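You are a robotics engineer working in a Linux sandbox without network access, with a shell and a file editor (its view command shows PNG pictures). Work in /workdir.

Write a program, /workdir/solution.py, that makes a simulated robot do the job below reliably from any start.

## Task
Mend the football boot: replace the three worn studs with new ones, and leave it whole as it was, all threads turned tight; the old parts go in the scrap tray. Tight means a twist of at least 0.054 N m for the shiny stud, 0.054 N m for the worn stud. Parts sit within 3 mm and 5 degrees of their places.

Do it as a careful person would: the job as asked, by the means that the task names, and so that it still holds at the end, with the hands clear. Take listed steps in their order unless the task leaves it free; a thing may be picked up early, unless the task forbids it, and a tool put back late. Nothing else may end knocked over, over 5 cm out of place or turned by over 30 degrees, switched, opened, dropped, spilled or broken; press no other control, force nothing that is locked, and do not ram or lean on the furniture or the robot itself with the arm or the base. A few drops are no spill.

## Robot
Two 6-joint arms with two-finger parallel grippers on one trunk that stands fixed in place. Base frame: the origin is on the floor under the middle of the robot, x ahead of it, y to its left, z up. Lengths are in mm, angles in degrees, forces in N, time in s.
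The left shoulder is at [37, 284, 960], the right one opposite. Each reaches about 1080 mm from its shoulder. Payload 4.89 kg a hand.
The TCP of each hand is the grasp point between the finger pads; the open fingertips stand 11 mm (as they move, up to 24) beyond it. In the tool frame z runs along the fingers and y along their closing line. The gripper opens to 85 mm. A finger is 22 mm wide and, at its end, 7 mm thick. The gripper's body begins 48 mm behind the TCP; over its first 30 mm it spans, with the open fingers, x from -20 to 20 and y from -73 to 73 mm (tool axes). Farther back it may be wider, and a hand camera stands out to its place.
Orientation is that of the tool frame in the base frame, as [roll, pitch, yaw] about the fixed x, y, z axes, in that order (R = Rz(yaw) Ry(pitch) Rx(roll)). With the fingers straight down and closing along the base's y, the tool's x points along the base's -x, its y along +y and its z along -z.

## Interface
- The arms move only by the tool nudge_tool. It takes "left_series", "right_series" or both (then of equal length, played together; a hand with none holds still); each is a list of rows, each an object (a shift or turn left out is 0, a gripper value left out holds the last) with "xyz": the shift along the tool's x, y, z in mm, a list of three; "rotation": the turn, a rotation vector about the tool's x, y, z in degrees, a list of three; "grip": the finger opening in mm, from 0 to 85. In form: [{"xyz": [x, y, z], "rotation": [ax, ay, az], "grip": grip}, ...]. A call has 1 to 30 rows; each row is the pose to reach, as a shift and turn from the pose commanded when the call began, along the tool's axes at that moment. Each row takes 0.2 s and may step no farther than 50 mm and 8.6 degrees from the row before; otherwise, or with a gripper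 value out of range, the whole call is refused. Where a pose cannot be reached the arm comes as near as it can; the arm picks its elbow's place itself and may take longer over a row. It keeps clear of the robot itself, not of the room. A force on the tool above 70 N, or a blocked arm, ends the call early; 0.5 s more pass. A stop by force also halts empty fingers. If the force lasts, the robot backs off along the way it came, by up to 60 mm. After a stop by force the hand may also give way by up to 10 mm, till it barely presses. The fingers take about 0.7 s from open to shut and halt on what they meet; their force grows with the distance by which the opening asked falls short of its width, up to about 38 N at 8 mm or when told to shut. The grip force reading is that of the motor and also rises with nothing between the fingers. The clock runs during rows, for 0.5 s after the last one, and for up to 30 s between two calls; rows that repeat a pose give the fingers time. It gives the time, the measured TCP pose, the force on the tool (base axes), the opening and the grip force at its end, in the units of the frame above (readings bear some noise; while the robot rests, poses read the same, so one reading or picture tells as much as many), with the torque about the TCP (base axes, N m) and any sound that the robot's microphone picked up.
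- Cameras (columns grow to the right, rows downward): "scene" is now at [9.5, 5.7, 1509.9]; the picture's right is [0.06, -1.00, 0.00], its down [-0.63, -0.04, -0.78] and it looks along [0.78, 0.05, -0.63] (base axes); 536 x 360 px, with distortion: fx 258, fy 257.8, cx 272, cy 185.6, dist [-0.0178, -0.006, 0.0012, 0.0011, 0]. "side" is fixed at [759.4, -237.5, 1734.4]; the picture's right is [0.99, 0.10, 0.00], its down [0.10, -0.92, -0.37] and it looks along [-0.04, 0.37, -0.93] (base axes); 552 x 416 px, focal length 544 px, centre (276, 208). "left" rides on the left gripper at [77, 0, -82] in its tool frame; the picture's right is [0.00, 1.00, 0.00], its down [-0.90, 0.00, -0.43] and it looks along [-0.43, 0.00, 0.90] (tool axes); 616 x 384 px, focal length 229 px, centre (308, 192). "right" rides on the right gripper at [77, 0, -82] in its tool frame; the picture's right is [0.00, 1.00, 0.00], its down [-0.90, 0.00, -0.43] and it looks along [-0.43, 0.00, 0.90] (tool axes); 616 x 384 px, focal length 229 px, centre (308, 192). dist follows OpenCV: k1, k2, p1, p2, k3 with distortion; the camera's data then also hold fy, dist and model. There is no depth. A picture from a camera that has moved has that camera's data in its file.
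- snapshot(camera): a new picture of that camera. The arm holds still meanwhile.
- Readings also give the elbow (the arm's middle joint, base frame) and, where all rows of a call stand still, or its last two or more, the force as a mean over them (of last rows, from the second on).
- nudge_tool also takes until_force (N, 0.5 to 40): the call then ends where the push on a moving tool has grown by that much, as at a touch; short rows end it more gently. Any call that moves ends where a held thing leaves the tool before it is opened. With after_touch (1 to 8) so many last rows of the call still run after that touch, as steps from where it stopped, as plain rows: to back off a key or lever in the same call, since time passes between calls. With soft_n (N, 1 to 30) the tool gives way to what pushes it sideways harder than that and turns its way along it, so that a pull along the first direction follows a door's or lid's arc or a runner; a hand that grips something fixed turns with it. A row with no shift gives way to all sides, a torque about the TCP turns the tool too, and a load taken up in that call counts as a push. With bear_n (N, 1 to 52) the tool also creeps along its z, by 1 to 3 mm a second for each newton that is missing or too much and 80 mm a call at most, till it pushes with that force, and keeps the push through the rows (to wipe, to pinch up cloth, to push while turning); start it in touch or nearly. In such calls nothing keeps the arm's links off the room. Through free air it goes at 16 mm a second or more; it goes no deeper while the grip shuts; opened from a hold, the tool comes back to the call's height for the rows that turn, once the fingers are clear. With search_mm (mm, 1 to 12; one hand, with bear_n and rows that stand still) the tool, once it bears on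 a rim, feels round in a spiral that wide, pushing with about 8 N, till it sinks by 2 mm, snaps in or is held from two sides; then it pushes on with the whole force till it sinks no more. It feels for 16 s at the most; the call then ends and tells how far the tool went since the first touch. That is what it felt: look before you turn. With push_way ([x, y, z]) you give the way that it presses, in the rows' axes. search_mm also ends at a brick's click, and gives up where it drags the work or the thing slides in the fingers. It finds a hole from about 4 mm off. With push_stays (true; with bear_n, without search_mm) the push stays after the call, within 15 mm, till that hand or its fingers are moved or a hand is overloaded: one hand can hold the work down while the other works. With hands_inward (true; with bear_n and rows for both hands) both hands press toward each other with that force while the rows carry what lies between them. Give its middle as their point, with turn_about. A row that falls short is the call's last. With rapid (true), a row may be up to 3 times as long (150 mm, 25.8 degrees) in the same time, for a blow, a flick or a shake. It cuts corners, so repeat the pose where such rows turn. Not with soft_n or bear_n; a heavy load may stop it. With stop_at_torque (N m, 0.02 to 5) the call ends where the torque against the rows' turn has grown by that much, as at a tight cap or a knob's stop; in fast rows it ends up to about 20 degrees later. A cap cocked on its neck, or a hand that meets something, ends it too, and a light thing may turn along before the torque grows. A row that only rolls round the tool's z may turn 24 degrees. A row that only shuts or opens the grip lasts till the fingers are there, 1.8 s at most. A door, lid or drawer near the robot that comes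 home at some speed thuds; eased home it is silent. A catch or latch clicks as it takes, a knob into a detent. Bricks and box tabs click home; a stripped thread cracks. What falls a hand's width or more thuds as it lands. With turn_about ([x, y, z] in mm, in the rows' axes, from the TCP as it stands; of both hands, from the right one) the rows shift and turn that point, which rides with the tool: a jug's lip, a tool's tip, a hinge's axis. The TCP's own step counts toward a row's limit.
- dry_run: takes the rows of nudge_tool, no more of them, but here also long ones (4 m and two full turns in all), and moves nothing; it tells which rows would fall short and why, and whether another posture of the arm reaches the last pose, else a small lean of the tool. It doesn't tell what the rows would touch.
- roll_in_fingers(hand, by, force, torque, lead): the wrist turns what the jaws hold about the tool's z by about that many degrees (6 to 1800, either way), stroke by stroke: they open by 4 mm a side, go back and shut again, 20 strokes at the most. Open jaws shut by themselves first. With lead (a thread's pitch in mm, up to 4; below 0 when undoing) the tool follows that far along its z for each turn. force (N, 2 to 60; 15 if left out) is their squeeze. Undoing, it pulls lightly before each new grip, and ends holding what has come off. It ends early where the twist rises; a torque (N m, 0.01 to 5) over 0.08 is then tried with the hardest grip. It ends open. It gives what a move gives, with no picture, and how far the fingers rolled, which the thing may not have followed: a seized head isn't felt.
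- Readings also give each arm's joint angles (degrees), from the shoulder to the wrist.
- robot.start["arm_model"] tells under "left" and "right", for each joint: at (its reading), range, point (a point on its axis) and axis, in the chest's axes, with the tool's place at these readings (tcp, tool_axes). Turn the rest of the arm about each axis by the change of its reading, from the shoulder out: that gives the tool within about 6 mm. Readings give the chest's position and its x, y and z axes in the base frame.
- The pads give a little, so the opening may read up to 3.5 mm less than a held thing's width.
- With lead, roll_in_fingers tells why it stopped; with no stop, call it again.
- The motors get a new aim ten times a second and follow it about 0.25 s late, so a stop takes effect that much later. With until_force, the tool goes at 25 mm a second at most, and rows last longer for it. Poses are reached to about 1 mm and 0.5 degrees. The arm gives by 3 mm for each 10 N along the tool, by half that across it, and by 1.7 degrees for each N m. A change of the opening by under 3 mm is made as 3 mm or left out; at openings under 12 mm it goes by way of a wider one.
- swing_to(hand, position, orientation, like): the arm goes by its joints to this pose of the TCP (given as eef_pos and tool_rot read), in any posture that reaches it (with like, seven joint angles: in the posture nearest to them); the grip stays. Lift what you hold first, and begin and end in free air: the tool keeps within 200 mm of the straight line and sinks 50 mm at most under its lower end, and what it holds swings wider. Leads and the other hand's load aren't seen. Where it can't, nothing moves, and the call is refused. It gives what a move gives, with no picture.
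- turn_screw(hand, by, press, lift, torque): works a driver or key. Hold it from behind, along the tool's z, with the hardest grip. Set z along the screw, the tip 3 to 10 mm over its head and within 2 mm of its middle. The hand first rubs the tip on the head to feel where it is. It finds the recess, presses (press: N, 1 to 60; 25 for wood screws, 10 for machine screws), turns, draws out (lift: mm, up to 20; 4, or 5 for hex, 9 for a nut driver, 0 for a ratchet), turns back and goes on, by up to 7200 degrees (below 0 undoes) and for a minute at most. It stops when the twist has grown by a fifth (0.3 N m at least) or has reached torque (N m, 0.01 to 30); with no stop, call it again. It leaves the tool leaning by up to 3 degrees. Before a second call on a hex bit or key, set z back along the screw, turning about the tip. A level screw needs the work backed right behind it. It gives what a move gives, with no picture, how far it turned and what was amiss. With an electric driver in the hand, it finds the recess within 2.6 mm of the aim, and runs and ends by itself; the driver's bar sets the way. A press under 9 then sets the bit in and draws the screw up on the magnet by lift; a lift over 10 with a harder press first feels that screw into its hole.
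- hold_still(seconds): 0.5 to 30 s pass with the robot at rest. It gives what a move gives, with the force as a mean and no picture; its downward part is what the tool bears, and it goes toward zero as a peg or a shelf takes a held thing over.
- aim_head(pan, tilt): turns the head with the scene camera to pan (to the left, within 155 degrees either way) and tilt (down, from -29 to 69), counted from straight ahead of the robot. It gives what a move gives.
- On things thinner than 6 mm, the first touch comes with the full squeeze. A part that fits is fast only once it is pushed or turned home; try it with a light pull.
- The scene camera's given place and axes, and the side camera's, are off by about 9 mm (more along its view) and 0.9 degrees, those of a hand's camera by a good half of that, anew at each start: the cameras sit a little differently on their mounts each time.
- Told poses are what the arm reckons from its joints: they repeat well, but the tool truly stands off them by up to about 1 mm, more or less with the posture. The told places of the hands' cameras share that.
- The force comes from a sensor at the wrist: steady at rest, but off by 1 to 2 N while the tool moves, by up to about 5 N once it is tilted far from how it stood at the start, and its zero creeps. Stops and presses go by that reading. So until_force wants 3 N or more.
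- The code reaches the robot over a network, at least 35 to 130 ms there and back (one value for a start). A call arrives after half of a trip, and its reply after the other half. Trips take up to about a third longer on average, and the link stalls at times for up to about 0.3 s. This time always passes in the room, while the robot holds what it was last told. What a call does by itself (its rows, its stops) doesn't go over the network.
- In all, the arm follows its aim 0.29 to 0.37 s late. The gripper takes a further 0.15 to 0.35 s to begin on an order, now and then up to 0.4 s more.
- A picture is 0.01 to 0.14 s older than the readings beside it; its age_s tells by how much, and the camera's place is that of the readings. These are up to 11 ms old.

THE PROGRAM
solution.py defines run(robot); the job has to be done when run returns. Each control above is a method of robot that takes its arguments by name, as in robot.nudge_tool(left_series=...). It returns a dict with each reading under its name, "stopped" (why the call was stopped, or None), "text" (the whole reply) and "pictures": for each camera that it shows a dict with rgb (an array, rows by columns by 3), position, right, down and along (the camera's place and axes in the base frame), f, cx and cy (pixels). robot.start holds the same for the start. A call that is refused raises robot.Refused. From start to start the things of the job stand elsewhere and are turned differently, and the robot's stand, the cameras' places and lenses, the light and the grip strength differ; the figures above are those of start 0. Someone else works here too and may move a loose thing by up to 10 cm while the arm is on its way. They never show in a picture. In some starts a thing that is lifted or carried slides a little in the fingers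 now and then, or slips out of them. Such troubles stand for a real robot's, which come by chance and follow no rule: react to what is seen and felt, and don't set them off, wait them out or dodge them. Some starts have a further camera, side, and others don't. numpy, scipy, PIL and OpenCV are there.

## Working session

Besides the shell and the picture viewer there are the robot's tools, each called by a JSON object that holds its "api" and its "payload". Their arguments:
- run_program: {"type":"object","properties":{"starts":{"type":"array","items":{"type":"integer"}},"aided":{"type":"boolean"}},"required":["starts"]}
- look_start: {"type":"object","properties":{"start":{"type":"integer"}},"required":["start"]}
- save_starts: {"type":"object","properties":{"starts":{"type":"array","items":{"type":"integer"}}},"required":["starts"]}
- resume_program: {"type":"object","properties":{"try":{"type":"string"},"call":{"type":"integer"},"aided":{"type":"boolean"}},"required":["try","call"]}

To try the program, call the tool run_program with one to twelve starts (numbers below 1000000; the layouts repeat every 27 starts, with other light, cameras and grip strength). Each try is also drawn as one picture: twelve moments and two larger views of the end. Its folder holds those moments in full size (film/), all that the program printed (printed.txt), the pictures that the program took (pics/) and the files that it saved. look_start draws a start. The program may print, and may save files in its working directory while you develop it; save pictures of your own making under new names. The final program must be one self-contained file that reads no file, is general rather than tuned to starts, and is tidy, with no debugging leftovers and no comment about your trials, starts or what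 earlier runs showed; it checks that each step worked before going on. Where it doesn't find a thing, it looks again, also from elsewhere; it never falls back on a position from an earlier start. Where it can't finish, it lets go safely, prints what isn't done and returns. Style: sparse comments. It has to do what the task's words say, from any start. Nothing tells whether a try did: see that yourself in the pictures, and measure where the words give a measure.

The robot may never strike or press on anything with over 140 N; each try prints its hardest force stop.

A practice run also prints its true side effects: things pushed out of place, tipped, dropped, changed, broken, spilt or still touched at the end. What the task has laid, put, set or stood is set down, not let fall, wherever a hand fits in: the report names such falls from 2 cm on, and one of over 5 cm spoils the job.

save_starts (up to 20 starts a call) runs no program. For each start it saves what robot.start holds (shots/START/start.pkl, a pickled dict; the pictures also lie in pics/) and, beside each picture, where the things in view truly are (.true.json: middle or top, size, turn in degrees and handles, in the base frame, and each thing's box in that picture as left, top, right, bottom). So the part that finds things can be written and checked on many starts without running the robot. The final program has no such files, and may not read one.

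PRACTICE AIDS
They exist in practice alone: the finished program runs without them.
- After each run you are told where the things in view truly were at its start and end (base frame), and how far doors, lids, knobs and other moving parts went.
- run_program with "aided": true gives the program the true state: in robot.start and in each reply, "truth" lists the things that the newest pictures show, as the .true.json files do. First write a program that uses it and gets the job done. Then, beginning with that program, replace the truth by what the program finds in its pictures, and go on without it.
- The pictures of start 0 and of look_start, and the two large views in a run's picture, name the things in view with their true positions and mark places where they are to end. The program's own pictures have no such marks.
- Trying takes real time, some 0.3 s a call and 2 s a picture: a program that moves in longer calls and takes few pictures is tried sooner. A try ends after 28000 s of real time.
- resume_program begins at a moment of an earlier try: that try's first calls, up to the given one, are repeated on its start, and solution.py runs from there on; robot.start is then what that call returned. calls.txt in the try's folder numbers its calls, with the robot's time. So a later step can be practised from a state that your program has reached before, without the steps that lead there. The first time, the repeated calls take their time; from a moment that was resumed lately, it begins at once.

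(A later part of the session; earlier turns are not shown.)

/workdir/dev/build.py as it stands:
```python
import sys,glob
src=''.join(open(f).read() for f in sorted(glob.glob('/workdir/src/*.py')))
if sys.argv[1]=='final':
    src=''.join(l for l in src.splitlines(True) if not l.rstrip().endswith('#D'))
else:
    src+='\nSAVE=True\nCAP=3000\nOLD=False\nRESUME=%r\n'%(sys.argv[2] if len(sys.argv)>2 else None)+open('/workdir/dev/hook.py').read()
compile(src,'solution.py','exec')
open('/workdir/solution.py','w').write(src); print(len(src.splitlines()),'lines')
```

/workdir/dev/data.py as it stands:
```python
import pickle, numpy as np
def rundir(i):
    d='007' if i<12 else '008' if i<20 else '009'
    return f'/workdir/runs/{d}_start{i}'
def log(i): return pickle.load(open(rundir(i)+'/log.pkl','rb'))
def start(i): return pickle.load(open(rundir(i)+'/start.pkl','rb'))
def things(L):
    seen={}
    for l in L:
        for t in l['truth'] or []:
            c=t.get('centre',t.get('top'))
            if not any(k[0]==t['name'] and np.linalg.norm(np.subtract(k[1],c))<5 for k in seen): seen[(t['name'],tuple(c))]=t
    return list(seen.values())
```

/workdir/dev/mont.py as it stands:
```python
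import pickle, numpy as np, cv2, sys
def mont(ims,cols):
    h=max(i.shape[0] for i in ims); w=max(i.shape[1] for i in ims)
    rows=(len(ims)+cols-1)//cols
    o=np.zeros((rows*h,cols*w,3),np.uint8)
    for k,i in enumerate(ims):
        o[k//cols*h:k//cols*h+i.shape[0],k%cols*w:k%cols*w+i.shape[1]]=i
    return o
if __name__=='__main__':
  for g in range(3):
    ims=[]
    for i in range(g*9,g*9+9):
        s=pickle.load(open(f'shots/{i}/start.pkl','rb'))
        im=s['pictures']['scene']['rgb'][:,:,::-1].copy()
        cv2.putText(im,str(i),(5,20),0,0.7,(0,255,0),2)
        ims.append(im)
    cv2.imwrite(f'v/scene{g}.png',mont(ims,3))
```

```bash
cd /workdir; grep -h "^insert" runs/016_start*/printed.txt | cut -c1-120; grep -h "^tight" runs/016_start*/printed.txt | tr '\n' ' '; cat dev/lib.py | head -80
```

```text
insert [0. 0. 0.] True [ 0.5 -0.5  0.3] sweep 80 lean 30 [-0.6 -0.3  2.3]
insert [0. 0. 0.] True [0.  0.1 0.6] sweep 80 lean 30 [ 0.1 -0.5  2.5]
insert [0. 0. 0.] True [0.3 0.2 0.2] sweep 80 lean 30 [ 3.9  2.2 -2. ]
insert [0. 0. 0.] True [0.5 0.5 1.5] sweep 80 lean 30 [ 0.3 -0.4 -0.2]
insert [0. 0. 0.] True [-0.3 -0.8  3. ] sweep 80 lean 32 [ 3.3 -1.5 -0.2]
insert [-3. -1.  0.] True [-0.8  0.4  2. ] sweep 80 lean 32 [ 0.2 -0.5  0.2]
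insert [3. 1. 0.] True [ 0.4 -0.2  2.1] sweep 80 lean 32 [ 0.4 -0.7 -0.1]
insert [-1. -3.  0.] True [0.2 2.1 2. ] sweep 80 lean 32 [ 1.6  4.7 -0.5]
insert [0. 0. 0.] True [0.7 0.3 1.4] sweep 80 lean 30 [ 3.9 -1.5  1.5]
insert [0. 0. 0.] True [ 0.4 -0.1 -0.2] sweep 80 lean 38 [ 1.  -1.   1.6]
insert [0. 0. 0.] True [-0.2  0.2  1.1] sweep 80 lean 30 [-0.2  0.2 -0.5]
insert [0. 0. 0.] True [ 0.2 -0.1  0.5] sweep 80 lean 38 [-0.7 -0.6  0.3]
insert [0. 0. 0.] True [ 0.5  0.3 -0.3] sweep 80 lean 30 [-0.5 -1.1  0.2]
insert [0. 0. 0.] True [-0.3  0.5  0.4] sweep 80 lean 30 [-1.1 -1.2  0.3]
insert [0. 0. 0.] True [ 0.3 -0.3  0.4] sweep 80 lean 38 [ 1.5 -3.1 -0.1]
insert [0. 0. 0.] True [ 0.3 -0.3  0.9] sweep 80 lean 30 [ 1.2 -1.9 -0.3]
insert [0. 0. 0.] True [-0.6 -0.4  1.1] sweep 80 lean 38 [-0.3 -3.2 -1. ]
insert [ 3. -2.  0.] True [-0.2  1.1  2.7] sweep 80 lean 38 [-0.4 -1.2  0. ]
insert [0. 0. 0.] True [0.1 0.7 0.4] sweep 80 lean 32 [-2.8  4.6  2.5]
insert [0. 0. 0.] True [ 0.3 -0.4  0.3] sweep 80 lean 31 [-0.2  0.4  0. ]
insert [0. 0. 0.] True [0.5 0.5 0.6] sweep 80 lean 42 [-0.2  0.8  0.6]
insert [0. 0. 0.] True [0.  0.2 0.6] sweep 80 lean 42 [-1.   0.6  0.6]
insert [0. 0. 0.] True [-0.5 -0.1  1. ] sweep 80 lean 30 [-1.5  0.8  2.6]
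insert [0. 0. 0.] True [-0.1 -0.2  0.4] sweep 80 lean 4 [ 0.6 -1.1  1.6]
insert [0. 0. 0.] True [0.8 0.  2.5] sweep 80 lean 30 [ 2.5  0.1 -0.5]
insert [0. 0. 0.] True [-0.1  0.3  0.2] sweep 80 lean 29 [-1.1  3.1  0. ]
insert [0. 0. 0.] True [0.4 0.3 0.9] sweep 80 lean 30 [0.  0.1 0.6]
insert [0. 0. 0.] True [ 0.5 -0.5  1.1] sweep 80 lean 30 [2.1 0.3 0.5]
insert [0. 0. 0.] True [-0.4  0.3  1. ] sweep 80 lean 30 [ 0.3 -0.1  0. ]
insert [0. 0. 0.] True [ 0.1 -0.1 -0.4] sweep 80 lean 38 [-0.7 -0.5 -0.3]
insert [0. 0. 0.] True [-0.7 -0.   0.8] sweep 80 lean 30 [-3.1 -2.6 -0.2]
insert [0. 0. 0.] True [ 0.1  0.1 -1.4] sweep 80 lean 16 [-0.3  0.4  0.7]
insert [0. 0. 0.] True [ 0.5 -0.1 -1.2] sweep 80 lean 30 [ 0.6  1.6 -0.1]
insert [0. 0. 0.] True [ 0.3 -0.2  0.4] sweep 80 lean 41 [1.2 0.2 0.5]
insert [0. 0. 0.] True [ 0.2  1.2 -0.1] sweep 80 lean 33 [-1.6  3.2  0.8]
insert [0. 0. 0.] True [0.1 1.  0.6] sweep 80 lean 30 [0.  2.7 2.4]
insert [0. 0. 0.] True [0.5 1.  1.3] sweep 80 lean 30 [1.5 2.9 1.9]
insert [0. 0. 0.] True [ 0.6 -0.2  1. ] sweep 80 lean 38 [-0.8 -0.5 -0.9]
insert [0. 0. 0.] True [0.  0.4 1.2] sweep 80 lean 26 [-1.   1.5 -0.1]
insert [0. 0. 0.] True [0.5 0.5 1.8] sweep 80 lean 30 [0.2 2.  0.2]
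tight at 2164 tight at 2161 tight at 2163 tight at 2164 tight at 2158 tight at 2165 tight at 2163 tight at 2164 tight at 2160 tight at 2159 tight at 2165 tight at 2160 tight at 2162 tight at 2214 tight at 2161 tight at 2163 tight at 2162 tight at 2162 tight at 2167 tight at 2145 tight at 2165 tight at 2163 tight at 2162 tight at 2166 tight at 2165 tight at 2164 tight at 2165 tight at 2167 tight at 2163 tight at 2161 tight at 2162 tight at 2167 tight at 2184 tight at 2162 tight at 2162 tight at 2158 import sys, glob, pickle, time
sys.path.insert(0,'/workdir/dev')
import data
from mont import mont
for _f in sorted(glob.glob('/workdir/src/*.py')): exec(compile(open(_f).read(),_f,'exec'))
np.set_printoptions(precision=2,suppress=True,linewidth=170)
class FakeRobot:
    def __init__(s,st): s.start=st
def logged_views(L,st,side='right',arm=None):
    arm=arm or Arm(FakeRobot(st),side); out=[]
    for l in L:
        if l['cam']!=side: continue
        arm.read(l['state']); v=View(l['pic'],arm); v.truth=l['truth']; v.tag=l['tag']; out.append(v)
    return arm,out
def load(i,cal=True):
    L=data.log(i); st=data.start(i); arm,V=logged_views(L,st)
    if cal:
        arm.lens=pickle.load(open('/workdir/dev/lens.pkl','rb'))[i]
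        for v in V: v.aim(arm.lens)
    return arm,V,data.things(L),st
def bench(i):
    arm,V,T,st=load(i)
    b=np.array([t for t in T if t['name']=='football boot'][0]['centre']); b[2]=870
    B=Bench(b+[20,-15,0]); B.find_sockets(V); B.find_plate(V)
    if B.find_box(V,'rack'): B.mat=B.boxes['rack'].place[2]
    B.find_box(V,'tray'); B.find_clutter(V); B.enter()
    return arm,V,T,B,st
def overlay(v,th,size=22,z=6,centre=None,draw=True):
    c=v.pixels(th.at(th.shape.middle) if centre is None else centre); x0,y0=np.rint(c).astype(int)-size
    M=np.array([[z,0,-x0*z+(z-1)/2],[0,z,-y0*z+(z-1)/2]],float)
    im=cv2.warpAffine(np.ascontiguousarray(v.rgb[:,:,::-1]),M,(2*size*z,)*2,flags=cv2.INTER_CUBIC)
    if draw:
        s=th.shape; eye=(v.place-th.place)@th.axes
        a,b=(f@eye>np.sum(f*s.place,1) for f in (s.left,s.right)); sh=np.where(s.smooth,a^b,a|b)
        if s.hider: sh&=~s.hider(s.place,eye[None].astype(np.float32))[0]
        for p in v.pixels(th.at(s.place[sh])): cv2.circle(im,tuple(np.rint(M@[*p,1]).astype(int)),1,(0,255,0),-1)
    return im
def label(im,t): cv2.putText(im,t,(2,14),0,0.45,(0,255,255),1); return im
def save_bench(B,fn):
    d=dict(B.__dict__); d['boxes']={k:(b.place,b.axes) for k,b in B.boxes.items()}
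    d['sockets']=[s.__dict__ for s in B.sockets]; d['loose']=[{**s.__dict__,'shape':s.shape is NEW} for s in B.loose]
    d['blocks']={k:v for k,v in B.blocks.items() if 'clutter' in k}
    pickle.dump(d,open(fn,'wb'))
def load_bench(fn):
    d=pickle.load(open(fn,'rb')); B=Bench.__new__(Bench); B.__dict__.update(d)
    B.boxes={k:Thing(box_shape(B.SIZES[k]),*v) for k,v in d['boxes'].items()}
    def mk(c,x):
        o=c.__new__(c); o.__dict__.update(x); return o
    B.sockets=[mk(Socket,s) for s in d['sockets']]; B.loose=[mk(Thing,{**s,'shape':NEW if s['shape'] else WORN}) for s in d['loose']]
    B.enter(); return B
import re, os
def runlog(run):
    d='/workdir/runs/'+run; L=pickle.load(open(d+'/log.pkl','rb')); i=int(run.split('start')[1])
    st=data.start(i%27); arms={s:Arm(FakeRobot(st),s) for s in('left','right')}
    for l in open(d+'/printed.txt'):
        m=re.match(r'survey (\w+) \d+ \[(.*?)\]',l)
        if m: arms[m[1]].lens=np.array(m[2].split(),float)
    files=sorted((f for f in glob.glob(d+'/pics/*.png') if not os.path.basename(f).startswith('000')),key=lambda f:int(os.path.basename(f).split('_')[0]))
    if len(files)!=len(L): print('pics',len(files),'log',len(L))
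    for l,f in zip(L,files): l['file']=f
    def view(l):
        a=arms[l['cam']]; a.read(l['state']); f=l['file']; assert l['cam'] in f
        v=View({**l['pic'],'rgb':cv2.imread(f)[:,:,::-1].copy()},a); v.truth=l['truth']; v.n=l['n']; return v
    return [l for l in L if 'file' in l],view
def tstuds(l): return [t for t in l['truth'] or [] if 'stud' in t['name'] and 'rack' not in t['name'] and 'centre' in t]
import zlib, io
def unpick(fn,robot=None):
    u=pickle.Unpickler(io.BytesIO(zlib.decompress(open(fn,'rb').read()))); u.persistent_load=lambda k: robot if k=='robot' else globals()[k.split()[-1]]
    return u.load()
def states(run): return sorted((int(f.split('_')[-1][:-2]),f) for f in glob.glob('/workdir/runs/'+run+'/state_*.z'))
```

```bash
cd /workdir; cat >> dev/hook.py <<'EOF'
import builtins
def print(*a,**k):
    k.pop('file',None)
    with open('log.txt','a') as f: builtins.print(*a,file=f,**k)
    if a and isinstance(a[0],str) and a[0].startswith(('Trouble','Not done','The boot','wall')): builtins.print(*a)
EOF
sed -i 's/CAP=3000/CAP=6000/' dev/build.py
sed -i "s#for l in open(d+'/printed.txt'):#for l in open(d+('/log.txt' if os.path.exists(d+'/log.txt') else '/printed.txt')):#" dev/lib.py
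python dev/build.py dev
```

```text
1968 lines
```

{"api": "run_program", "payload": {"starts": [113,114,119,120,123,126,132,133,134,124,136,129], "aided": false}}

```text
start 113: the program ran to its end; ended at 2072 s after 924 calls; force stops 0; side effects: none; picture: runs/017_start113/film.png
truly, at the start (base frame, mm): shiny stud middle [781.0, -245.0, 749.0], turned -176.0 degrees; shiny stud middle [716.0, -65.0, 909.0], turned 0.0 degrees; shiny stud middle [831.0, -114.0, 909.0], turned 0.0 degrees; shiny stud middle [794.0, -164.0, 749.0], turned -116.0 degrees; shiny stud middle [852.0, -246.0, 749.0], turned -122.0 degrees; shiny stud middle [891.0, -59.0, 909.0], turned 0.0 degrees; worn stud middle [716.0, -106.0, 906.0], turned 0.0 degrees; worn stud middle [831.0, -56.0, 906.0], turned 0.0 degrees; worn stud middle [891.0, -113.0, 906.0], turned 0.0 degrees; scrap tray top [818.0, 55.0, 745.0], turned 0.0 degrees; brown cream jar middle [674.0, -336.0, 769.0], turned 0.0 degrees; shine brush middle [712.0, -413.0, 768.0], turned 0.0 degrees; navy cream jar middle [673.0, 163.0, 761.0], turned -90.0 degrees; black cream jar middle [752.0, -336.0, 769.0], turned 0.0 degrees; thumb nut middle [658.0, -512.0, 747.0], turned -90.0 degrees; spacer middle [658.0, -568.0, 757.0], turned -90.0 degrees
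truly, at the end (base frame, mm): shiny stud middle [831.0, -56.0, 909.0], turned 14.0 degrees; shiny stud middle [716.0, -65.0, 909.0], turned 0.0 degrees; shiny stud middle [831.0, -114.0, 909.0], turned 0.0 degrees; shiny stud middle [891.0, -114.0, 909.0], turned -167.0 degrees; shiny stud middle [716.0, -106.0, 909.0], turned 1.0 degrees; shiny stud middle [891.0, -60.0, 909.0], turned 0.0 degrees; worn stud middle [820.0, 55.0, 754.0], turned 90.0 degrees; worn stud middle [852.0, 49.0, 753.0], turned 90.0 degrees; worn stud middle [788.0, 56.0, 753.0], turned -75.0 degrees; scrap tray top [818.0, 55.0, 745.0], turned 0.0 degrees; brown cream jar middle [674.0, -336.0, 769.0], turned 0.0 degrees
truly, parts that move: brown carton right wall turns from 90 (shut) to 0 (open) degrees: 2 at the start, 2 to 2 on the way, 2 at the end; brown carton right bottom flap turns from 90 (shut) to 0 (open) degrees: -0 at the start, -0 to -0 on the way, -0 at the end; brown carton back bottom flap turns from 90 (shut) to 0 (open) degrees: 0 at the start, 0 to 0 on the way, 0 at the end; brown carton right top flap turns from 90 (shut) to 0 (open) degrees: -0 at the start, -0 to -0 on the way, -0 at the end; brown carton back top flap turns from 90 (shut) to 0 (open) degrees: 0 at the start, 0 to 0 on the way, 0 at the end
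Trouble: a stud slipped out of the fingers
Trouble: a stud slipped out of the fingers
Trouble: the fingers did not get round a stud
The boot is mended.
wall 2347 cpu 200 sim 2071.6

start 114: the program ran to its end; ended at 1708 s after 827 calls; force stops 0; side effects: none; picture: runs/017_start114/film.png
truly, at the start (base frame, mm): shiny stud middle [904.0, -141.0, 749.0], turned -50.0 degrees; shiny stud middle [716.0, 35.0, 909.0], turned 0.0 degrees; shiny stud middle [831.0, -14.0, 909.0], turned 0.0 degrees; shiny stud middle [818.0, -105.0, 768.0], turned -90.0 degrees; shiny stud middle [899.0, -73.0, 749.0], turned -27.0 degrees; shiny stud middle [891.0, 41.0, 909.0], turned 0.0 degrees; worn stud middle [716.0, -6.0, 906.0], turned 0.0 degrees; worn stud middle [831.0, 44.0, 906.0], turned 0.0 degrees; worn stud middle [891.0, -13.0, 906.0], turned 0.0 degrees; scrap tray top [847.0, 160.0, 745.0], turned 1.0 degrees; brown cream jar middle [674.0, -236.0, 769.0], turned 0.0 degrees; navy cream jar middle [673.0, 263.0, 761.0], turned -90.0 degrees; shine brush middle [712.0, -313.0, 768.0], turned 0.0 degrees; black cream jar middle [752.0, -236.0, 769.0], turned 0.0 degrees; suede brush middle [783.0, 263.0, 760.0], turned -2.0 degrees; brown carton right bottom flap middle [683.0, 405.0, 745.0], turned to -0.0 degrees (shut 90.0, open 0.0)
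truly, at the end (base frame, mm): shiny stud middle [831.0, 44.0, 909.0], turned -121.0 degrees; shiny stud middle [716.0, 35.0, 909.0], turned 0.0 degrees; shiny stud middle [831.0, -14.0, 909.0], turned 0.0 degrees; shiny stud middle [891.0, -13.0, 909.0], turned -147.0 degrees; shiny stud middle [716.0, -6.0, 909.0], turned -37.0 degrees; shiny stud middle [891.0, 41.0, 909.0], turned 0.0 degrees; worn stud middle [849.0, 160.0, 754.0], turned 90.0 degrees; worn stud middle [880.0, 161.0, 754.0], turned 90.0 degrees; worn stud middle [818.0, 155.0, 753.0], turned 26.0 degrees; scrap tray top [847.0, 160.0, 745.0], turned 1.0 degrees; spacer middle [658.0, -468.0, 757.0], turned -90.0 degrees; thumb nut middle [658.0, -412.0, 747.0], turned -90.0 degrees
truly, parts that move: brown carton right bottom flap turns from 90 (shut) to 0 (open) degrees: -0 at the start, -0 to -0 on the way, -0 at the end; brown carton back bottom flap turns from 90 (shut) to 0 (open) degrees: 0 at the start, 0 to 0 on the way, 0 at the end; brown carton right wall turns from 90 (shut) to 0 (open) degrees: 2 at the start, 2 to 2 on the way, 2 at the end; brown carton right top flap turns from 90 (shut) to 0 (open) degrees: -0 at the start, -0 to -0 on the way, -0 at the end
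The boot is mended.
wall 2014 cpu 88 sim 1708.3

start 119: the program ran to its end; ended at 1827 s after 851 calls; force stops 0; side effects: none; picture: runs/017_start119/film.png
truly, at the start (base frame, mm): shiny stud middle [853.0, -42.0, 750.0], turned -61.0 degrees; shiny stud middle [716.0, 135.0, 909.0], turned 0.0 degrees; shiny stud middle [831.0, 86.0, 909.0], turned 0.0 degrees; shiny stud middle [827.0, 35.0, 749.0], turned 43.0 degrees; shiny stud middle [901.0, -2.0, 749.0], turned -92.0 degrees; shiny stud middle [891.0, 141.0, 909.0], turned 0.0 degrees; worn stud middle [716.0, 94.0, 906.0], turned 0.0 degrees; worn stud middle [831.0, 144.0, 906.0], turned 0.0 degrees; worn stud middle [891.0, 87.0, 906.0], turned 0.0 degrees; scrap tray top [818.0, 255.0, 745.0], turned 0.0 degrees; navy cream jar middle [673.0, 363.0, 761.0], turned -90.0 degrees; football boot middle [819.0, 115.0, 822.0], turned 0.0 degrees; brown cream jar middle [674.0, -136.0, 769.0], turned 0.0 degrees; shine brush middle [712.0, -213.0, 768.0], turned 0.0 degrees; suede brush middle [783.0, 363.0, 760.0], turned -2.0 degrees; black cream jar middle [752.0, -136.0, 769.0], turned 0.0 degrees
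truly, at the end (base frame, mm): shiny stud middle [716.0, 94.0, 909.0], turned -25.0 degrees; shiny stud middle [716.0, 135.0, 909.0], turned 0.0 degrees; shiny stud middle [831.0, 86.0, 909.0], turned 0.0 degrees; shiny stud middle [891.0, 87.0, 909.0], turned 101.0 degrees; shiny stud middle [831.0, 144.0, 909.0], turned 166.0 degrees; shiny stud middle [891.0, 141.0, 909.0], turned 0.0 degrees; worn stud middle [819.0, 254.0, 754.0], turned 90.0 degrees; worn stud middle [851.0, 255.0, 754.0], turned 90.0 degrees; worn stud middle [790.0, 250.0, 753.0], turned -25.0 degrees; scrap tray top [818.0, 255.0, 745.0], turned 0.0 degrees; spacer middle [658.0, -368.0, 757.0], turned -90.0 degrees; navy cream jar middle [673.0, 363.0, 761.0], turned -90.0 degrees; sole brush middle [663.0, -465.0, 760.0], turned -88.0 degrees
truly, parts that move: brown carton right top flap turns from 90 (shut) to 0 (open) degrees: -0 at the start, -0 to -0 on the way, -0 at the end; brown carton right wall turns from 90 (shut) to 0 (open) degrees: 2 at the start, 2 to 2 on the way, 2 at the end; brown carton right bottom flap turns from 90 (shut) to 0 (open) degrees: -0 at the start, -0 to -0 on the way, -0 at the end; brown carton back bottom flap turns from 90 (shut) to 0 (open) degrees: 0 at the start, 0 to 0 on the way, 0 at the end
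The boot is mended.
wall 2148 cpu 157 sim 1826.5

start 120: the program ran to its end; ended at 1647 s after 753 calls; force stops 0; side effects: none; picture: runs/017_start120/film.png
truly, at the start (base frame, mm): shiny stud middle [834.0, -206.0, 748.0], turned -170.0 degrees; shiny stud middle [716.0, -15.0, 909.0], turned 0.0 degrees; shiny stud middle [831.0, -64.0, 909.0], turned 0.0 degrees; shiny stud middle [784.0, -177.0, 749.0], turned -162.0 degrees; shiny stud middle [869.0, -187.0, 749.0], turned 159.0 degrees; shiny stud middle [891.0, -9.0, 909.0], turned 0.0 degrees; worn stud middle [716.0, -56.0, 906.0], turned 0.0 degrees; worn stud middle [831.0, -6.0, 906.0], turned 0.0 degrees; worn stud middle [891.0, -63.0, 906.0], turned 0.0 degrees; scrap tray top [805.0, 114.0, 745.0], turned -1.0 degrees; navy cream jar middle [673.0, 213.0, 761.0], turned -90.0 degrees; brown cream jar middle [674.0, -286.0, 769.0], turned 0.0 degrees; shine brush middle [712.0, -363.0, 768.0], turned 0.0 degrees; black cream jar middle [752.0, -286.0, 769.0], turned 0.0 degrees; suede brush middle [783.0, 213.0, 760.0], turned -2.0 degrees; football boot middle [818.0, -35.0, 822.0], turned 0.0 degrees
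truly, at the end (base frame, mm): shiny stud middle [891.0, -63.0, 909.0], turned 27.0 degrees; shiny stud middle [716.0, -15.0, 909.0], turned 0.0 degrees; shiny stud middle [831.0, -64.0, 909.0], turned 0.0 degrees; shiny stud middle [831.0, -6.0, 909.0], turned -160.0 degrees; shiny stud middle [716.0, -56.0, 909.0], turned -5.0 degrees; shiny stud middle [891.0, -9.0, 909.0], turned 0.0 degrees; worn stud middle [801.0, 111.0, 753.0], turned 121.0 degrees; worn stud middle [834.0, 111.0, 753.0], turned 38.0 degrees; worn stud middle [777.0, 113.0, 753.0], turned -75.0 degrees; scrap tray top [805.0, 114.0, 745.0], turned -1.0 degrees; brown cream jar middle [674.0, -286.0, 769.0], turned 0.0 degrees
truly, parts that move: brown carton right bottom flap turns from 90 (shut) to 0 (open) degrees: -0 at the start, -0 to -0 on the way, -0 at the end; brown carton right wall turns from 90 (shut) to 0 (open) degrees: 2 at the start, 2 to 2 on the way, 2 at the end; brown carton back bottom flap turns from 90 (shut) to 0 (open) degrees: 0 at the start, 0 to 0 on the way, 0 at the end; brown carton right top flap turns from 90 (shut) to 0 (open) degrees: -0 at the start, -0 to -0 on the way, -0 at the end; brown carton back top flap turns from 90 (shut) to 0 (open) degrees: 0 at the start, 0 to 0 on the way, 0 at the end
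The boot is mended.
wall 1976 cpu 100 sim 1647.1

start 123: the program ran to its end; ended at 1724 s after 833 calls; force stops 0; side effects: none; picture: runs/017_start123/film.png
truly, at the start (base frame, mm): shiny stud middle [820.0, -145.0, 749.0], turned -4.0 degrees; shiny stud middle [716.0, 35.0, 909.0], turned 0.0 degrees; shiny stud middle [831.0, -14.0, 909.0], turned 0.0 degrees; shiny stud middle [781.0, -134.0, 749.0], turned 3.0 degrees; shiny stud middle [895.0, -143.0, 749.0], turned 69.0 degrees; shiny stud middle [891.0, 41.0, 909.0], turned 0.0 degrees; worn stud middle [716.0, -6.0, 906.0], turned 0.0 degrees; worn stud middle [831.0, 44.0, 906.0], turned 0.0 degrees; worn stud middle [891.0, -13.0, 906.0], turned 0.0 degrees; scrap tray top [818.0, 155.0, 745.0], turned 0.0 degrees; brown cream jar middle [674.0, -236.0, 769.0], turned 0.0 degrees; shine brush middle [712.0, -313.0, 768.0], turned 0.0 degrees; black cream jar middle [752.0, -236.0, 769.0], turned 0.0 degrees; football boot middle [818.0, 15.0, 822.0], turned 0.0 degrees
truly, at the end (base frame, mm): shiny stud middle [891.0, -14.0, 909.0], turned -149.0 degrees; shiny stud middle [716.0, 35.0, 909.0], turned 0.0 degrees; shiny stud middle [831.0, -15.0, 909.0], turned 0.0 degrees; shiny stud middle [831.0, 43.0, 909.0], turned -154.0 degrees; shiny stud middle [716.0, -6.0, 909.0], turned -86.0 degrees; shiny stud middle [891.0, 40.0, 909.0], turned 0.0 degrees; worn stud middle [817.0, 154.0, 754.0], turned 75.0 degrees; worn stud middle [849.0, 154.0, 754.0], turned 90.0 degrees; worn stud middle [788.0, 151.0, 753.0], turned 27.0 degrees; scrap tray top [818.0, 155.0, 745.0], turned 0.0 degrees
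truly, parts that move: brown carton right top flap turns from 90 (shut) to 0 (open) degrees: -0 at the start, -0 to -0 on the way, -0 at the end; brown carton right wall turns from 90 (shut) to 0 (open) degrees: 2 at the start, 2 to 2 on the way, 2 at the end; brown carton right bottom flap turns from 90 (shut) to 0 (open) degrees: -0 at the start, -0 to -0 on the way, -0 at the end
The boot is mended.
wall 2060 cpu 102 sim 1724.2

start 126: the program ran to its end; ended at 1579 s after 722 calls; force stops 0; side effects: none; picture: runs/017_start126/film.png
truly, at the start (base frame, mm): shiny stud middle [785.0, -43.0, 749.0], turned 7.0 degrees; shiny stud middle [716.0, 135.0, 909.0], turned 0.0 degrees; shiny stud middle [831.0, 86.0, 909.0], turned 0.0 degrees; shiny stud middle [903.0, -2.0, 749.0], turned 6.0 degrees; shiny stud middle [751.0, 33.0, 749.0], turned 87.0 degrees; shiny stud middle [891.0, 141.0, 909.0], turned 0.0 degrees; worn stud middle [716.0, 94.0, 906.0], turned 0.0 degrees; worn stud middle [831.0, 144.0, 906.0], turned 0.0 degrees; worn stud middle [891.0, 87.0, 906.0], turned 0.0 degrees; scrap tray top [818.0, 255.0, 745.0], turned 0.0 degrees; navy cream jar middle [673.0, 363.0, 761.0], turned -90.0 degrees; suede brush middle [783.0, 363.0, 760.0], turned -2.0 degrees; football boot middle [818.0, 115.0, 822.0], turned 0.0 degrees; brown carton right bottom flap middle [683.0, 505.0, 745.0], turned to -0.0 degrees (shut 90.0, open 0.0); scrap tray middle [818.0, 255.0, 754.0], turned 0.0 degrees; brown carton back bottom flap middle [679.0, 540.0, 752.0], turned to 0.0 degrees (shut 90.0, open 0.0)
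truly, at the end (base frame, mm): shiny stud middle [831.0, 144.0, 909.0], turned 170.0 degrees; shiny stud middle [716.0, 136.0, 909.0], turned 0.0 degrees; shiny stud middle [831.0, 86.0, 909.0], turned 0.0 degrees; shiny stud middle [716.0, 95.0, 909.0], turned -115.0 degrees; shiny stud middle [891.0, 87.0, 909.0], turned 169.0 degrees; shiny stud middle [891.0, 141.0, 909.0], turned 0.0 degrees; worn stud middle [818.0, 254.0, 754.0], turned 90.0 degrees; worn stud middle [849.0, 254.0, 754.0], turned 90.0 degrees; worn stud middle [787.0, 250.0, 753.0], turned 44.0 degrees; scrap tray top [818.0, 255.0, 745.0], turned 0.0 degrees; spacer middle [658.0, -368.0, 757.0], turned -90.0 degrees; navy cream jar middle [673.0, 363.0, 761.0], turned -90.0 degrees; sole brush middle [663.0, -465.0, 760.0], turned -88.0 degrees
truly, parts that move: brown carton right bottom flap turns from 90 (shut) to 0 (open) degrees: -0 at the start, -0 to -0 on the way, -0 at the end; brown carton back bottom flap turns from 90 (shut) to 0 (open) degrees: 0 at the start, 0 to 0 on the way, 0 at the end; brown carton right top flap turns from 90 (shut) to 0 (open) degrees: -0 at the start, -0 to -0 on the way, -0 at the end; brown carton right wall turns from 90 (shut) to 0 (open) degrees: 2 at the start, 2 to 2 on the way, 2 at the end
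The boot is mended.
wall 1927 cpu 88 sim 1578.7

start 132: the program ran to its end; ended at 1684 s after 755 calls; force stops 0; side effects: none; picture: runs/017_start132/film.png
truly, at the start (base frame, mm): shiny stud middle [755.0, -104.0, 768.0], turned -92.0 degrees; shiny stud middle [716.0, 35.0, 909.0], turned 0.0 degrees; shiny stud middle [831.0, -14.0, 909.0], turned 0.0 degrees; shiny stud middle [881.0, -136.0, 749.0], turned 179.0 degrees; shiny stud middle [828.0, -146.0, 749.0], turned 94.0 degrees; shiny stud middle [891.0, 41.0, 909.0], turned 0.0 degrees; worn stud middle [716.0, -6.0, 906.0], turned 0.0 degrees; worn stud middle [831.0, 44.0, 906.0], turned 0.0 degrees; worn stud middle [891.0, -13.0, 906.0], turned 0.0 degrees; scrap tray top [829.0, 159.0, 745.0], turned -4.0 degrees; brown cream jar middle [674.0, -236.0, 769.0], turned 0.0 degrees; shine brush middle [712.0, -313.0, 768.0], turned 0.0 degrees; black cream jar middle [752.0, -236.0, 769.0], turned 0.0 degrees; navy cream jar middle [673.0, 263.0, 761.0], turned -90.0 degrees; dauber brush middle [818.0, -233.0, 787.0], turned -90.0 degrees; football boot middle [818.0, 15.0, 822.0], turned 0.0 degrees
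truly, at the end (base frame, mm): shiny stud middle [891.0, -13.0, 909.0], turned -160.0 degrees; shiny stud middle [716.0, 35.0, 909.0], turned 0.0 degrees; shiny stud middle [831.0, -14.0, 909.0], turned 0.0 degrees; shiny stud middle [716.0, -6.0, 909.0], turned -14.0 degrees; shiny stud middle [831.0, 44.0, 909.0], turned -160.0 degrees; shiny stud middle [891.0, 41.0, 909.0], turned 0.0 degrees; worn stud middle [829.0, 158.0, 754.0], turned 75.0 degrees; worn stud middle [862.0, 157.0, 754.0], turned 75.0 degrees; worn stud middle [802.0, 158.0, 753.0], turned 52.0 degrees; scrap tray top [829.0, 159.0, 745.0], turned -4.0 degrees; spacer middle [658.0, -468.0, 757.0], turned -90.0 degrees; thumb nut middle [658.0, -412.0, 747.0], turned -90.0 degrees
truly, parts that move: brown carton right bottom flap turns from 90 (shut) to 0 (open) degrees: -0 at the start, -0 to -0 on the way, -0 at the end; brown carton back bottom flap turns from 90 (shut) to 0 (open) degrees: 0 at the start, 0 to 0 on the way, 0 at the end; brown carton right wall turns from 90 (shut) to 0 (open) degrees: 2 at the start, 2 to 2 on the way, 2 at the end; brown carton right top flap turns from 90 (shut) to 0 (open) degrees: -0 at the start, -0 to -0 on the way, -0 at the end; brown carton back top flap turns from 90 (shut) to 0 (open) degrees: 0 at the start, 0 to 0 on the way, 0 at the end
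The boot is mended.
wall 2061 cpu 121 sim 1683.7

start 133: the program ran to its end; ended at 1720 s after 815 calls; force stops 0; side effects: none; picture: runs/017_start133/film.png
truly, at the start (base frame, mm): shiny stud middle [741.0, 29.0, 749.0], turned 29.0 degrees; shiny stud middle [716.0, 135.0, 909.0], turned 0.0 degrees; shiny stud middle [831.0, 86.0, 909.0], turned 0.0 degrees; shiny stud middle [851.0, -64.0, 748.0], turned -23.0 degrees; shiny stud middle [819.0, -48.0, 749.0], turned -67.0 degrees; shiny stud middle [891.0, 141.0, 909.0], turned 0.0 degrees; worn stud middle [716.0, 94.0, 906.0], turned 0.0 degrees; worn stud middle [831.0, 144.0, 906.0], turned 0.0 degrees; worn stud middle [891.0, 87.0, 906.0], turned 0.0 degrees; scrap tray top [818.0, 255.0, 745.0], turned 0.0 degrees; brown cream jar middle [674.0, -136.0, 769.0], turned 0.0 degrees; shine brush middle [712.0, -213.0, 768.0], turned 0.0 degrees; black cream jar middle [752.0, -136.0, 769.0], turned 0.0 degrees; thumb nut middle [658.0, -312.0, 747.0], turned -90.0 degrees; dauber brush middle [818.0, -133.0, 787.0], turned -90.0 degrees
truly, at the end (base frame, mm): shiny stud middle [891.0, 87.0, 909.0], turned 164.0 degrees; shiny stud middle [716.0, 136.0, 909.0], turned 0.0 degrees; shiny stud middle [831.0, 86.0, 909.0], turned 0.0 degrees; shiny stud middle [716.0, 95.0, 909.0], turned 147.0 degrees; shiny stud middle [831.0, 144.0, 909.0], turned 171.0 degrees; shiny stud middle [891.0, 141.0, 909.0], turned 0.0 degrees; worn stud middle [818.0, 255.0, 754.0], turned 90.0 degrees; worn stud middle [849.0, 255.0, 754.0], turned 90.0 degrees; worn stud middle [786.0, 250.0, 753.0], turned 42.0 degrees; scrap tray top [818.0, 255.0, 745.0], turned 0.0 degrees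; spacer middle [658.0, -368.0, 757.0], turned -90.0 degrees; navy cream jar middle [673.0, 363.0, 761.0], turned -90.0 degrees; sole brush middle [663.0, -465.0, 760.0], turned -88.0 degrees
truly, parts that move: brown carton right top flap turns from 90 (shut) to 0 (open) degrees: -0 at the start, -0 to -0 on the way, -0 at the end; brown carton right wall turns from 90 (shut) to 0 (open) degrees: 2 at the start, 2 to 2 on the way, 2 at the end; brown carton right bottom flap turns from 90 (shut) to 0 (open) degrees: -0 at the start, -0 to -0 on the way, -0 at the end
Trouble: a new stud sits badly in the fingers
The boot is mended.
wall 2149 cpu 117 sim 1720.2

start 134: the program ran to its end; ended at 1654 s after 753 calls; force stops 0; side effects: none; picture: runs/017_start134/film.png
truly, at the start (base frame, mm): shiny stud middle [760.0, -41.0, 768.0], turned -91.0 degrees; shiny stud middle [716.0, 85.0, 909.0], turned 0.0 degrees; shiny stud middle [831.0, 36.0, 909.0], turned 0.0 degrees; shiny stud middle [731.0, -76.0, 749.0], turned 107.0 degrees; shiny stud middle [886.0, -32.0, 751.0], turned -14.0 degrees; shiny stud middle [891.0, 91.0, 909.0], turned 0.0 degrees; worn stud middle [716.0, 44.0, 906.0], turned 0.0 degrees; worn stud middle [831.0, 94.0, 906.0], turned 0.0 degrees; worn stud middle [891.0, 37.0, 906.0], turned 0.0 degrees; scrap tray top [822.0, 207.0, 745.0], turned 2.0 degrees; shine brush middle [712.0, -263.0, 768.0], turned 0.0 degrees; brown cream jar middle [674.0, -186.0, 769.0], turned 0.0 degrees; thumb nut middle [658.0, -362.0, 747.0], turned -90.0 degrees; spacer middle [658.0, -418.0, 757.0], turned -90.0 degrees; black cream jar middle [752.0, -186.0, 769.0], turned 0.0 degrees; thumb nut middle [720.0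, -362.0, 747.0], turned -90.0 degrees
truly, at the end (base frame, mm): shiny stud middle [891.0, 37.0, 909.0], turned 155.0 degrees; shiny stud middle [716.0, 86.0, 909.0], turned 0.0 degrees; shiny stud middle [831.0, 36.0, 909.0], turned 0.0 degrees; shiny stud middle [831.0, 94.0, 909.0], turned -79.0 degrees; shiny stud middle [716.0, 45.0, 909.0], turned -80.0 degrees; shiny stud middle [891.0, 91.0, 909.0], turned 0.0 degrees; worn stud middle [823.0, 207.0, 754.0], turned 90.0 degrees; worn stud middle [854.0, 208.0, 754.0], turned 90.0 degrees; worn stud middle [793.0, 204.0, 753.0], turned 43.0 degrees; scrap tray top [822.0, 207.0, 745.0], turned 2.0 degrees; spacer middle [658.0, -418.0, 757.0], turned -90.0 degrees; navy cream jar middle [673.0, 313.0, 761.0], turned -90.0 degrees
truly, parts that move: brown carton right top flap turns from 90 (shut) to 0 (open) degrees: -0 at the start, -0 to -0 on the way, -0 at the end; brown carton right wall turns from 90 (shut) to 0 (open) degrees: 2 at the start, 2 to 2 on the way, 2 at the end; brown carton right bottom flap turns from 90 (shut) to 0 (open) degrees: -0 at the start, -0 to -0 on the way, -0 at the end; brown carton back bottom flap turns from 90 (shut) to 0 (open) degrees: 0 at the start, 0 to 0 on the way, 0 at the end
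The boot is mended.
wall 2104 cpu 128 sim 1653.8

start 124: the program ran to its end; ended at 1330 s after 629 calls; force stops 0; side effects: none; picture: runs/017_start124/film.png
truly, at the start (base frame, mm): shiny stud middle [767.0, -424.0, 749.0], turned 22.0 degrees; shiny stud middle [744.0, -269.0, 909.0], turned -45.0 degrees; shiny stud middle [790.0, -385.0, 909.0], turned -45.0 degrees; shiny stud middle [743.0, -520.0, 749.0], turned 160.0 degrees; shiny stud middle [785.0, -481.0, 750.0], turned -69.0 degrees; shiny stud middle [871.0, -389.0, 909.0], turned -45.0 degrees; worn stud middle [715.0, -298.0, 906.0], turned -45.0 degrees; worn stud middle [831.0, -344.0, 906.0], turned -45.0 degrees; worn stud middle [833.0, -427.0, 906.0], turned -45.0 degrees; scrap tray top [951.0, -294.0, 745.0], turned -45.0 degrees; shine brush middle [494.0, -513.0, 768.0], turned -45.0 degrees; dauber brush middle [569.0, -588.0, 787.0], turned -135.0 degrees; thumb nut middle [430.0, -588.0, 747.0], turned -135.0 degrees; spacer middle [390.0, -628.0, 757.0], turned -135.0 degrees; thumb nut middle [474.0, -632.0, 747.0], turned -135.0 degrees; black cream jar middle [577.0, -486.0, 769.0], turned -45.0 degrees
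truly, at the end (base frame, mm): shiny stud middle [715.0, -298.0, 909.0], turned -172.0 degrees; shiny stud middle [744.0, -269.0, 909.0], turned -45.0 degrees; shiny stud middle [790.0, -385.0, 909.0], turned -45.0 degrees; shiny stud middle [833.0, -427.0, 909.0], turned 174.0 degrees; shiny stud middle [831.0, -344.0, 909.0], turned 117.0 degrees; shiny stud middle [871.0, -389.0, 909.0], turned -45.0 degrees; worn stud middle [951.0, -294.0, 754.0], turned -15.0 degrees; worn stud middle [975.0, -321.0, 753.0], turned -20.0 degrees; worn stud middle [929.0, -272.0, 754.0], turned -15.0 degrees; scrap tray top [951.0, -294.0, 745.0], turned -45.0 degrees; brown cream jar middle [522.0, -431.0, 769.0], turned -45.0 degrees; shine brush middle [494.0, -513.0, 768.0], turned -45.0 degrees; black cream jar middle [577.0, -486.0, 769.0], turned -45.0 degrees; dauber brush middle [626.0, -531.0, 787.0], turned -135.0 degrees; dauber brush middle [569.0, -588.0, 787.0], turned -135.0 degrees
truly, parts that move: brown carton right top flap turns from 90 (shut) to 0 (open) degrees: -0 at the start, -0 to -0 on the way, -0 at the end; brown carton right wall turns from 90 (shut) to 0 (open) degrees: 2 at the start, 2 to 2 on the way, 2 at the end; brown carton right bottom flap turns from 90 (shut) to 0 (open) degrees: -0 at the start, -0 to -0 on the way, -0 at the end
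The boot is mended.
wall 1662 cpu 93 sim 1329.7

start 136: the program ran to its end; ended at 1672 s after 769 calls; force stops 1, the hardest at 70 N; side effects: none; picture: runs/017_start136/film.png
truly, at the start (base frame, mm): shiny stud middle [903.0, -16.0, 749.0], turned 97.0 degrees; shiny stud middle [716.0, 135.0, 909.0], turned 0.0 degrees; shiny stud middle [831.0, 86.0, 909.0], turned 0.0 degrees; shiny stud middle [884.0, 44.0, 749.0], turned 79.0 degrees; shiny stud middle [732.0, 36.0, 749.0], turned 125.0 degrees; shiny stud middle [891.0, 141.0, 909.0], turned 0.0 degrees; worn stud middle [716.0, 94.0, 906.0], turned 0.0 degrees; worn stud middle [831.0, 144.0, 906.0], turned 0.0 degrees; worn stud middle [891.0, 87.0, 906.0], turned 0.0 degrees; scrap tray top [835.0, 258.0, 745.0], turned 0.0 degrees; brown cream jar middle [674.0, -136.0, 769.0], turned 0.0 degrees; shine brush middle [712.0, -213.0, 768.0], turned 0.0 degrees; black cream jar middle [752.0, -136.0, 769.0], turned 0.0 degrees; thumb nut middle [658.0, -312.0, 747.0], turned -90.0 degrees; navy cream jar middle [673.0, 363.0, 761.0], turned -90.0 degrees; spacer middle [658.0, -368.0, 757.0], turned -90.0 degrees
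truly, at the end (base frame, mm): shiny stud middle [831.0, 144.0, 909.0], turned 175.0 degrees; shiny stud middle [716.0, 135.0, 909.0], turned 0.0 degrees; shiny stud middle [831.0, 86.0, 909.0], turned 0.0 degrees; shiny stud middle [716.0, 94.0, 909.0], turned -180.0 degrees; shiny stud middle [891.0, 87.0, 909.0], turned 45.0 degrees; shiny stud middle [891.0, 141.0, 909.0], turned 0.0 degrees; worn stud middle [834.0, 259.0, 754.0], turned 90.0 degrees; worn stud middle [865.0, 258.0, 754.0], turned 90.0 degrees; worn stud middle [804.0, 253.0, 753.0], turned -25.0 degrees; scrap tray top [835.0, 258.0, 745.0], turned 0.0 degrees; spacer middle [658.0, -368.0, 757.0], turned -90.0 degrees; navy cream jar middle [673.0, 363.0, 761.0], turned -90.0 degrees; sole brush middle [663.0, -465.0, 760.0], turned -88.0 degrees
truly, parts that move: brown carton right top flap turns from 90 (shut) to 0 (open) degrees: -0 at the start, -0 to -0 on the way, -0 at the end; brown carton right wall turns from 90 (shut) to 0 (open) degrees: 2 at the start, 2 to 2 on the way, 2 at the end; brown carton right bottom flap turns from 90 (shut) to 0 (open) degrees: -0 at the start, -0 to -0 on the way, -0 at the end
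Trouble: the fingers did not get round a stud
The boot is mended.
wall 2114 cpu 102 sim 1672.2

start 129: the program ran to its end; ended at 1531 s after 719 calls; force stops 0; side effects: none; picture: runs/017_start129/film.png
truly, at the start (base frame, mm): shiny stud middle [806.0, -43.0, 749.0], turned 57.0 degrees; shiny stud middle [716.0, 135.0, 909.0], turned 0.0 degrees; shiny stud middle [831.0, 86.0, 909.0], turned 0.0 degrees; shiny stud middle [902.0, -28.0, 749.0], turned -149.0 degrees; shiny stud middle [769.0, 31.0, 751.0], turned 80.0 degrees; shiny stud middle [891.0, 141.0, 909.0], turned 0.0 degrees; worn stud middle [716.0, 94.0, 906.0], turned 0.0 degrees; worn stud middle [831.0, 144.0, 906.0], turned 0.0 degrees; worn stud middle [891.0, 87.0, 906.0], turned 0.0 degrees; scrap tray top [858.0, 258.0, 745.0], turned -1.0 degrees; navy cream jar middle [673.0, 363.0, 761.0], turned -90.0 degrees
truly, at the end (base frame, mm): shiny stud middle [831.0, 144.0, 909.0], turned 168.0 degrees; shiny stud middle [716.0, 136.0, 909.0], turned 0.0 degrees; shiny stud middle [831.0, 86.0, 909.0], turned 0.0 degrees; shiny stud middle [891.0, 87.0, 909.0], turned 166.0 degrees; shiny stud middle [716.0, 95.0, 909.0], turned -56.0 degrees; shiny stud middle [891.0, 141.0, 909.0], turned 0.0 degrees; worn stud middle [856.0, 258.0, 754.0], turned 90.0 degrees; worn stud middle [889.0, 258.0, 754.0], turned 90.0 degrees; worn stud middle [828.0, 259.0, 753.0], turned 24.0 degrees; scrap tray top [858.0, 258.0, 745.0], turned -1.0 degrees; spacer middle [658.0, -368.0, 757.0], turned -90.0 degrees; navy cream jar middle [673.0, 363.0, 761.0], turned -90.0 degrees; sole brush middle [663.0, -465.0, 760.0], turned -88.0 degrees
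truly, parts that move: brown carton right top flap turns from 90 (shut) to 0 (open) degrees: -0 at the start, -0 to -0 on the way, -0 at the end; brown carton right wall turns from 90 (shut) to 0 (open) degrees: 2 at the start, 2 to 2 on the way, 2 at the end; brown carton right bottom flap turns from 90 (shut) to 0 (open) degrees: -0 at the start, -0 to -0 on the way, -0 at the end
The boot is mended.
wall 1862 cpu 97 sim 1531.4
```

```bash
cd /workdir; ls runs/017_start136 | head -30; grep -n -B12 -A12 "Trouble" runs/017_start136/log.txt | cut -c1-220; grep -n -i "force\|stop" runs/017_start136/calls.txt | grep -v until_force | grep -v stop_at | head
```

```text
calls.txt
film
film.png
log.pkl
log.txt
pics
printed.txt
solution.py
state_1.z
state_146.z
state_214.z
state_282.z
state_318.z
state_32.z
state_352.z
state_453.z
state_476.z
state_513.z
state_568.z
state_587.z
state_616.z
state_641.z
state_677.z
state_738.z
91-strokes left [830.4 142.6 900.6] sweep 340 lean 0 t 1161.6
92-   grip 80 w16.0 e0.5 F[ 0.1 -0.8 -0.4]
93-   grip 80 w16.0 e-0.7 F[ 3.9 -1.5 -0.5]
94-   pull 2.0: 5.6
95-   twist 2161 -0.080 w16.0 [-0.1 -0.6 -0.7]
96-   twist 2163 0.110 w16.0 [ 0.2 -0.2 -0.1]
97-   twist 2165 0.100 w16.0 [-0.4 -0.2 -0.4]
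98-   twist 2166 0.165 w16.0 [ 0.8 -0.2 -0.2]
99-tight at 2166
100-== [568] t=1273.0 supply [716.  94.]
101-   loose new table [883.6  42.1 750.1] t90 1.17;
102-pick [883.6  42.1 750.1] merit 8.6 lean 20 open 33 short -0.1 True [ 0.1 -0.7 -0.3]
103:Trouble: the fingers did not get round a stud
104-== [587] t=1316.6 use
105-   track 5 0.73 [0.6 1. ] -0.1
106-survey left 14 [ 0.2  1.1 -5.3  0.2  0.5  0.3] boss 900.6 mat 739.8 {'plate': array([796., 115.]), 'rack': array([818.,  -5.]), 'tray': array([834., 258.])} [('e', 716.4, 94.9), ('s', 890.7, 87.0), ('s', 831.9, 143.9
107-== [616] t=1358.2 supply [716.  95.]
108-   loose new table [884.1  43.4 749.3] t90 1.04;
109-pick [884.1  43.4 749.3] merit 8.7 lean 20 open 33 short -0.3 True [ 0.  -0.2 -0.5]
110-   held 1.24 w23.8 [-4.1  7.1 23. ] [ 0.07 -0.99  0.12] moved [-0.   0.9 -0. ] 4
111-set down True 2.0 [729.9 226.3 773.6]
112-== [641] t=1426.4 supply [716.  95.]
113-   loose new table [723.7 223.7 749.1] t95 1.13;
114-   track 5 0.82 [-0.5 -1.2] -0.0
115-   stud in: 0.28 True [ 1.7  1.4 -3.7] flat 14
```

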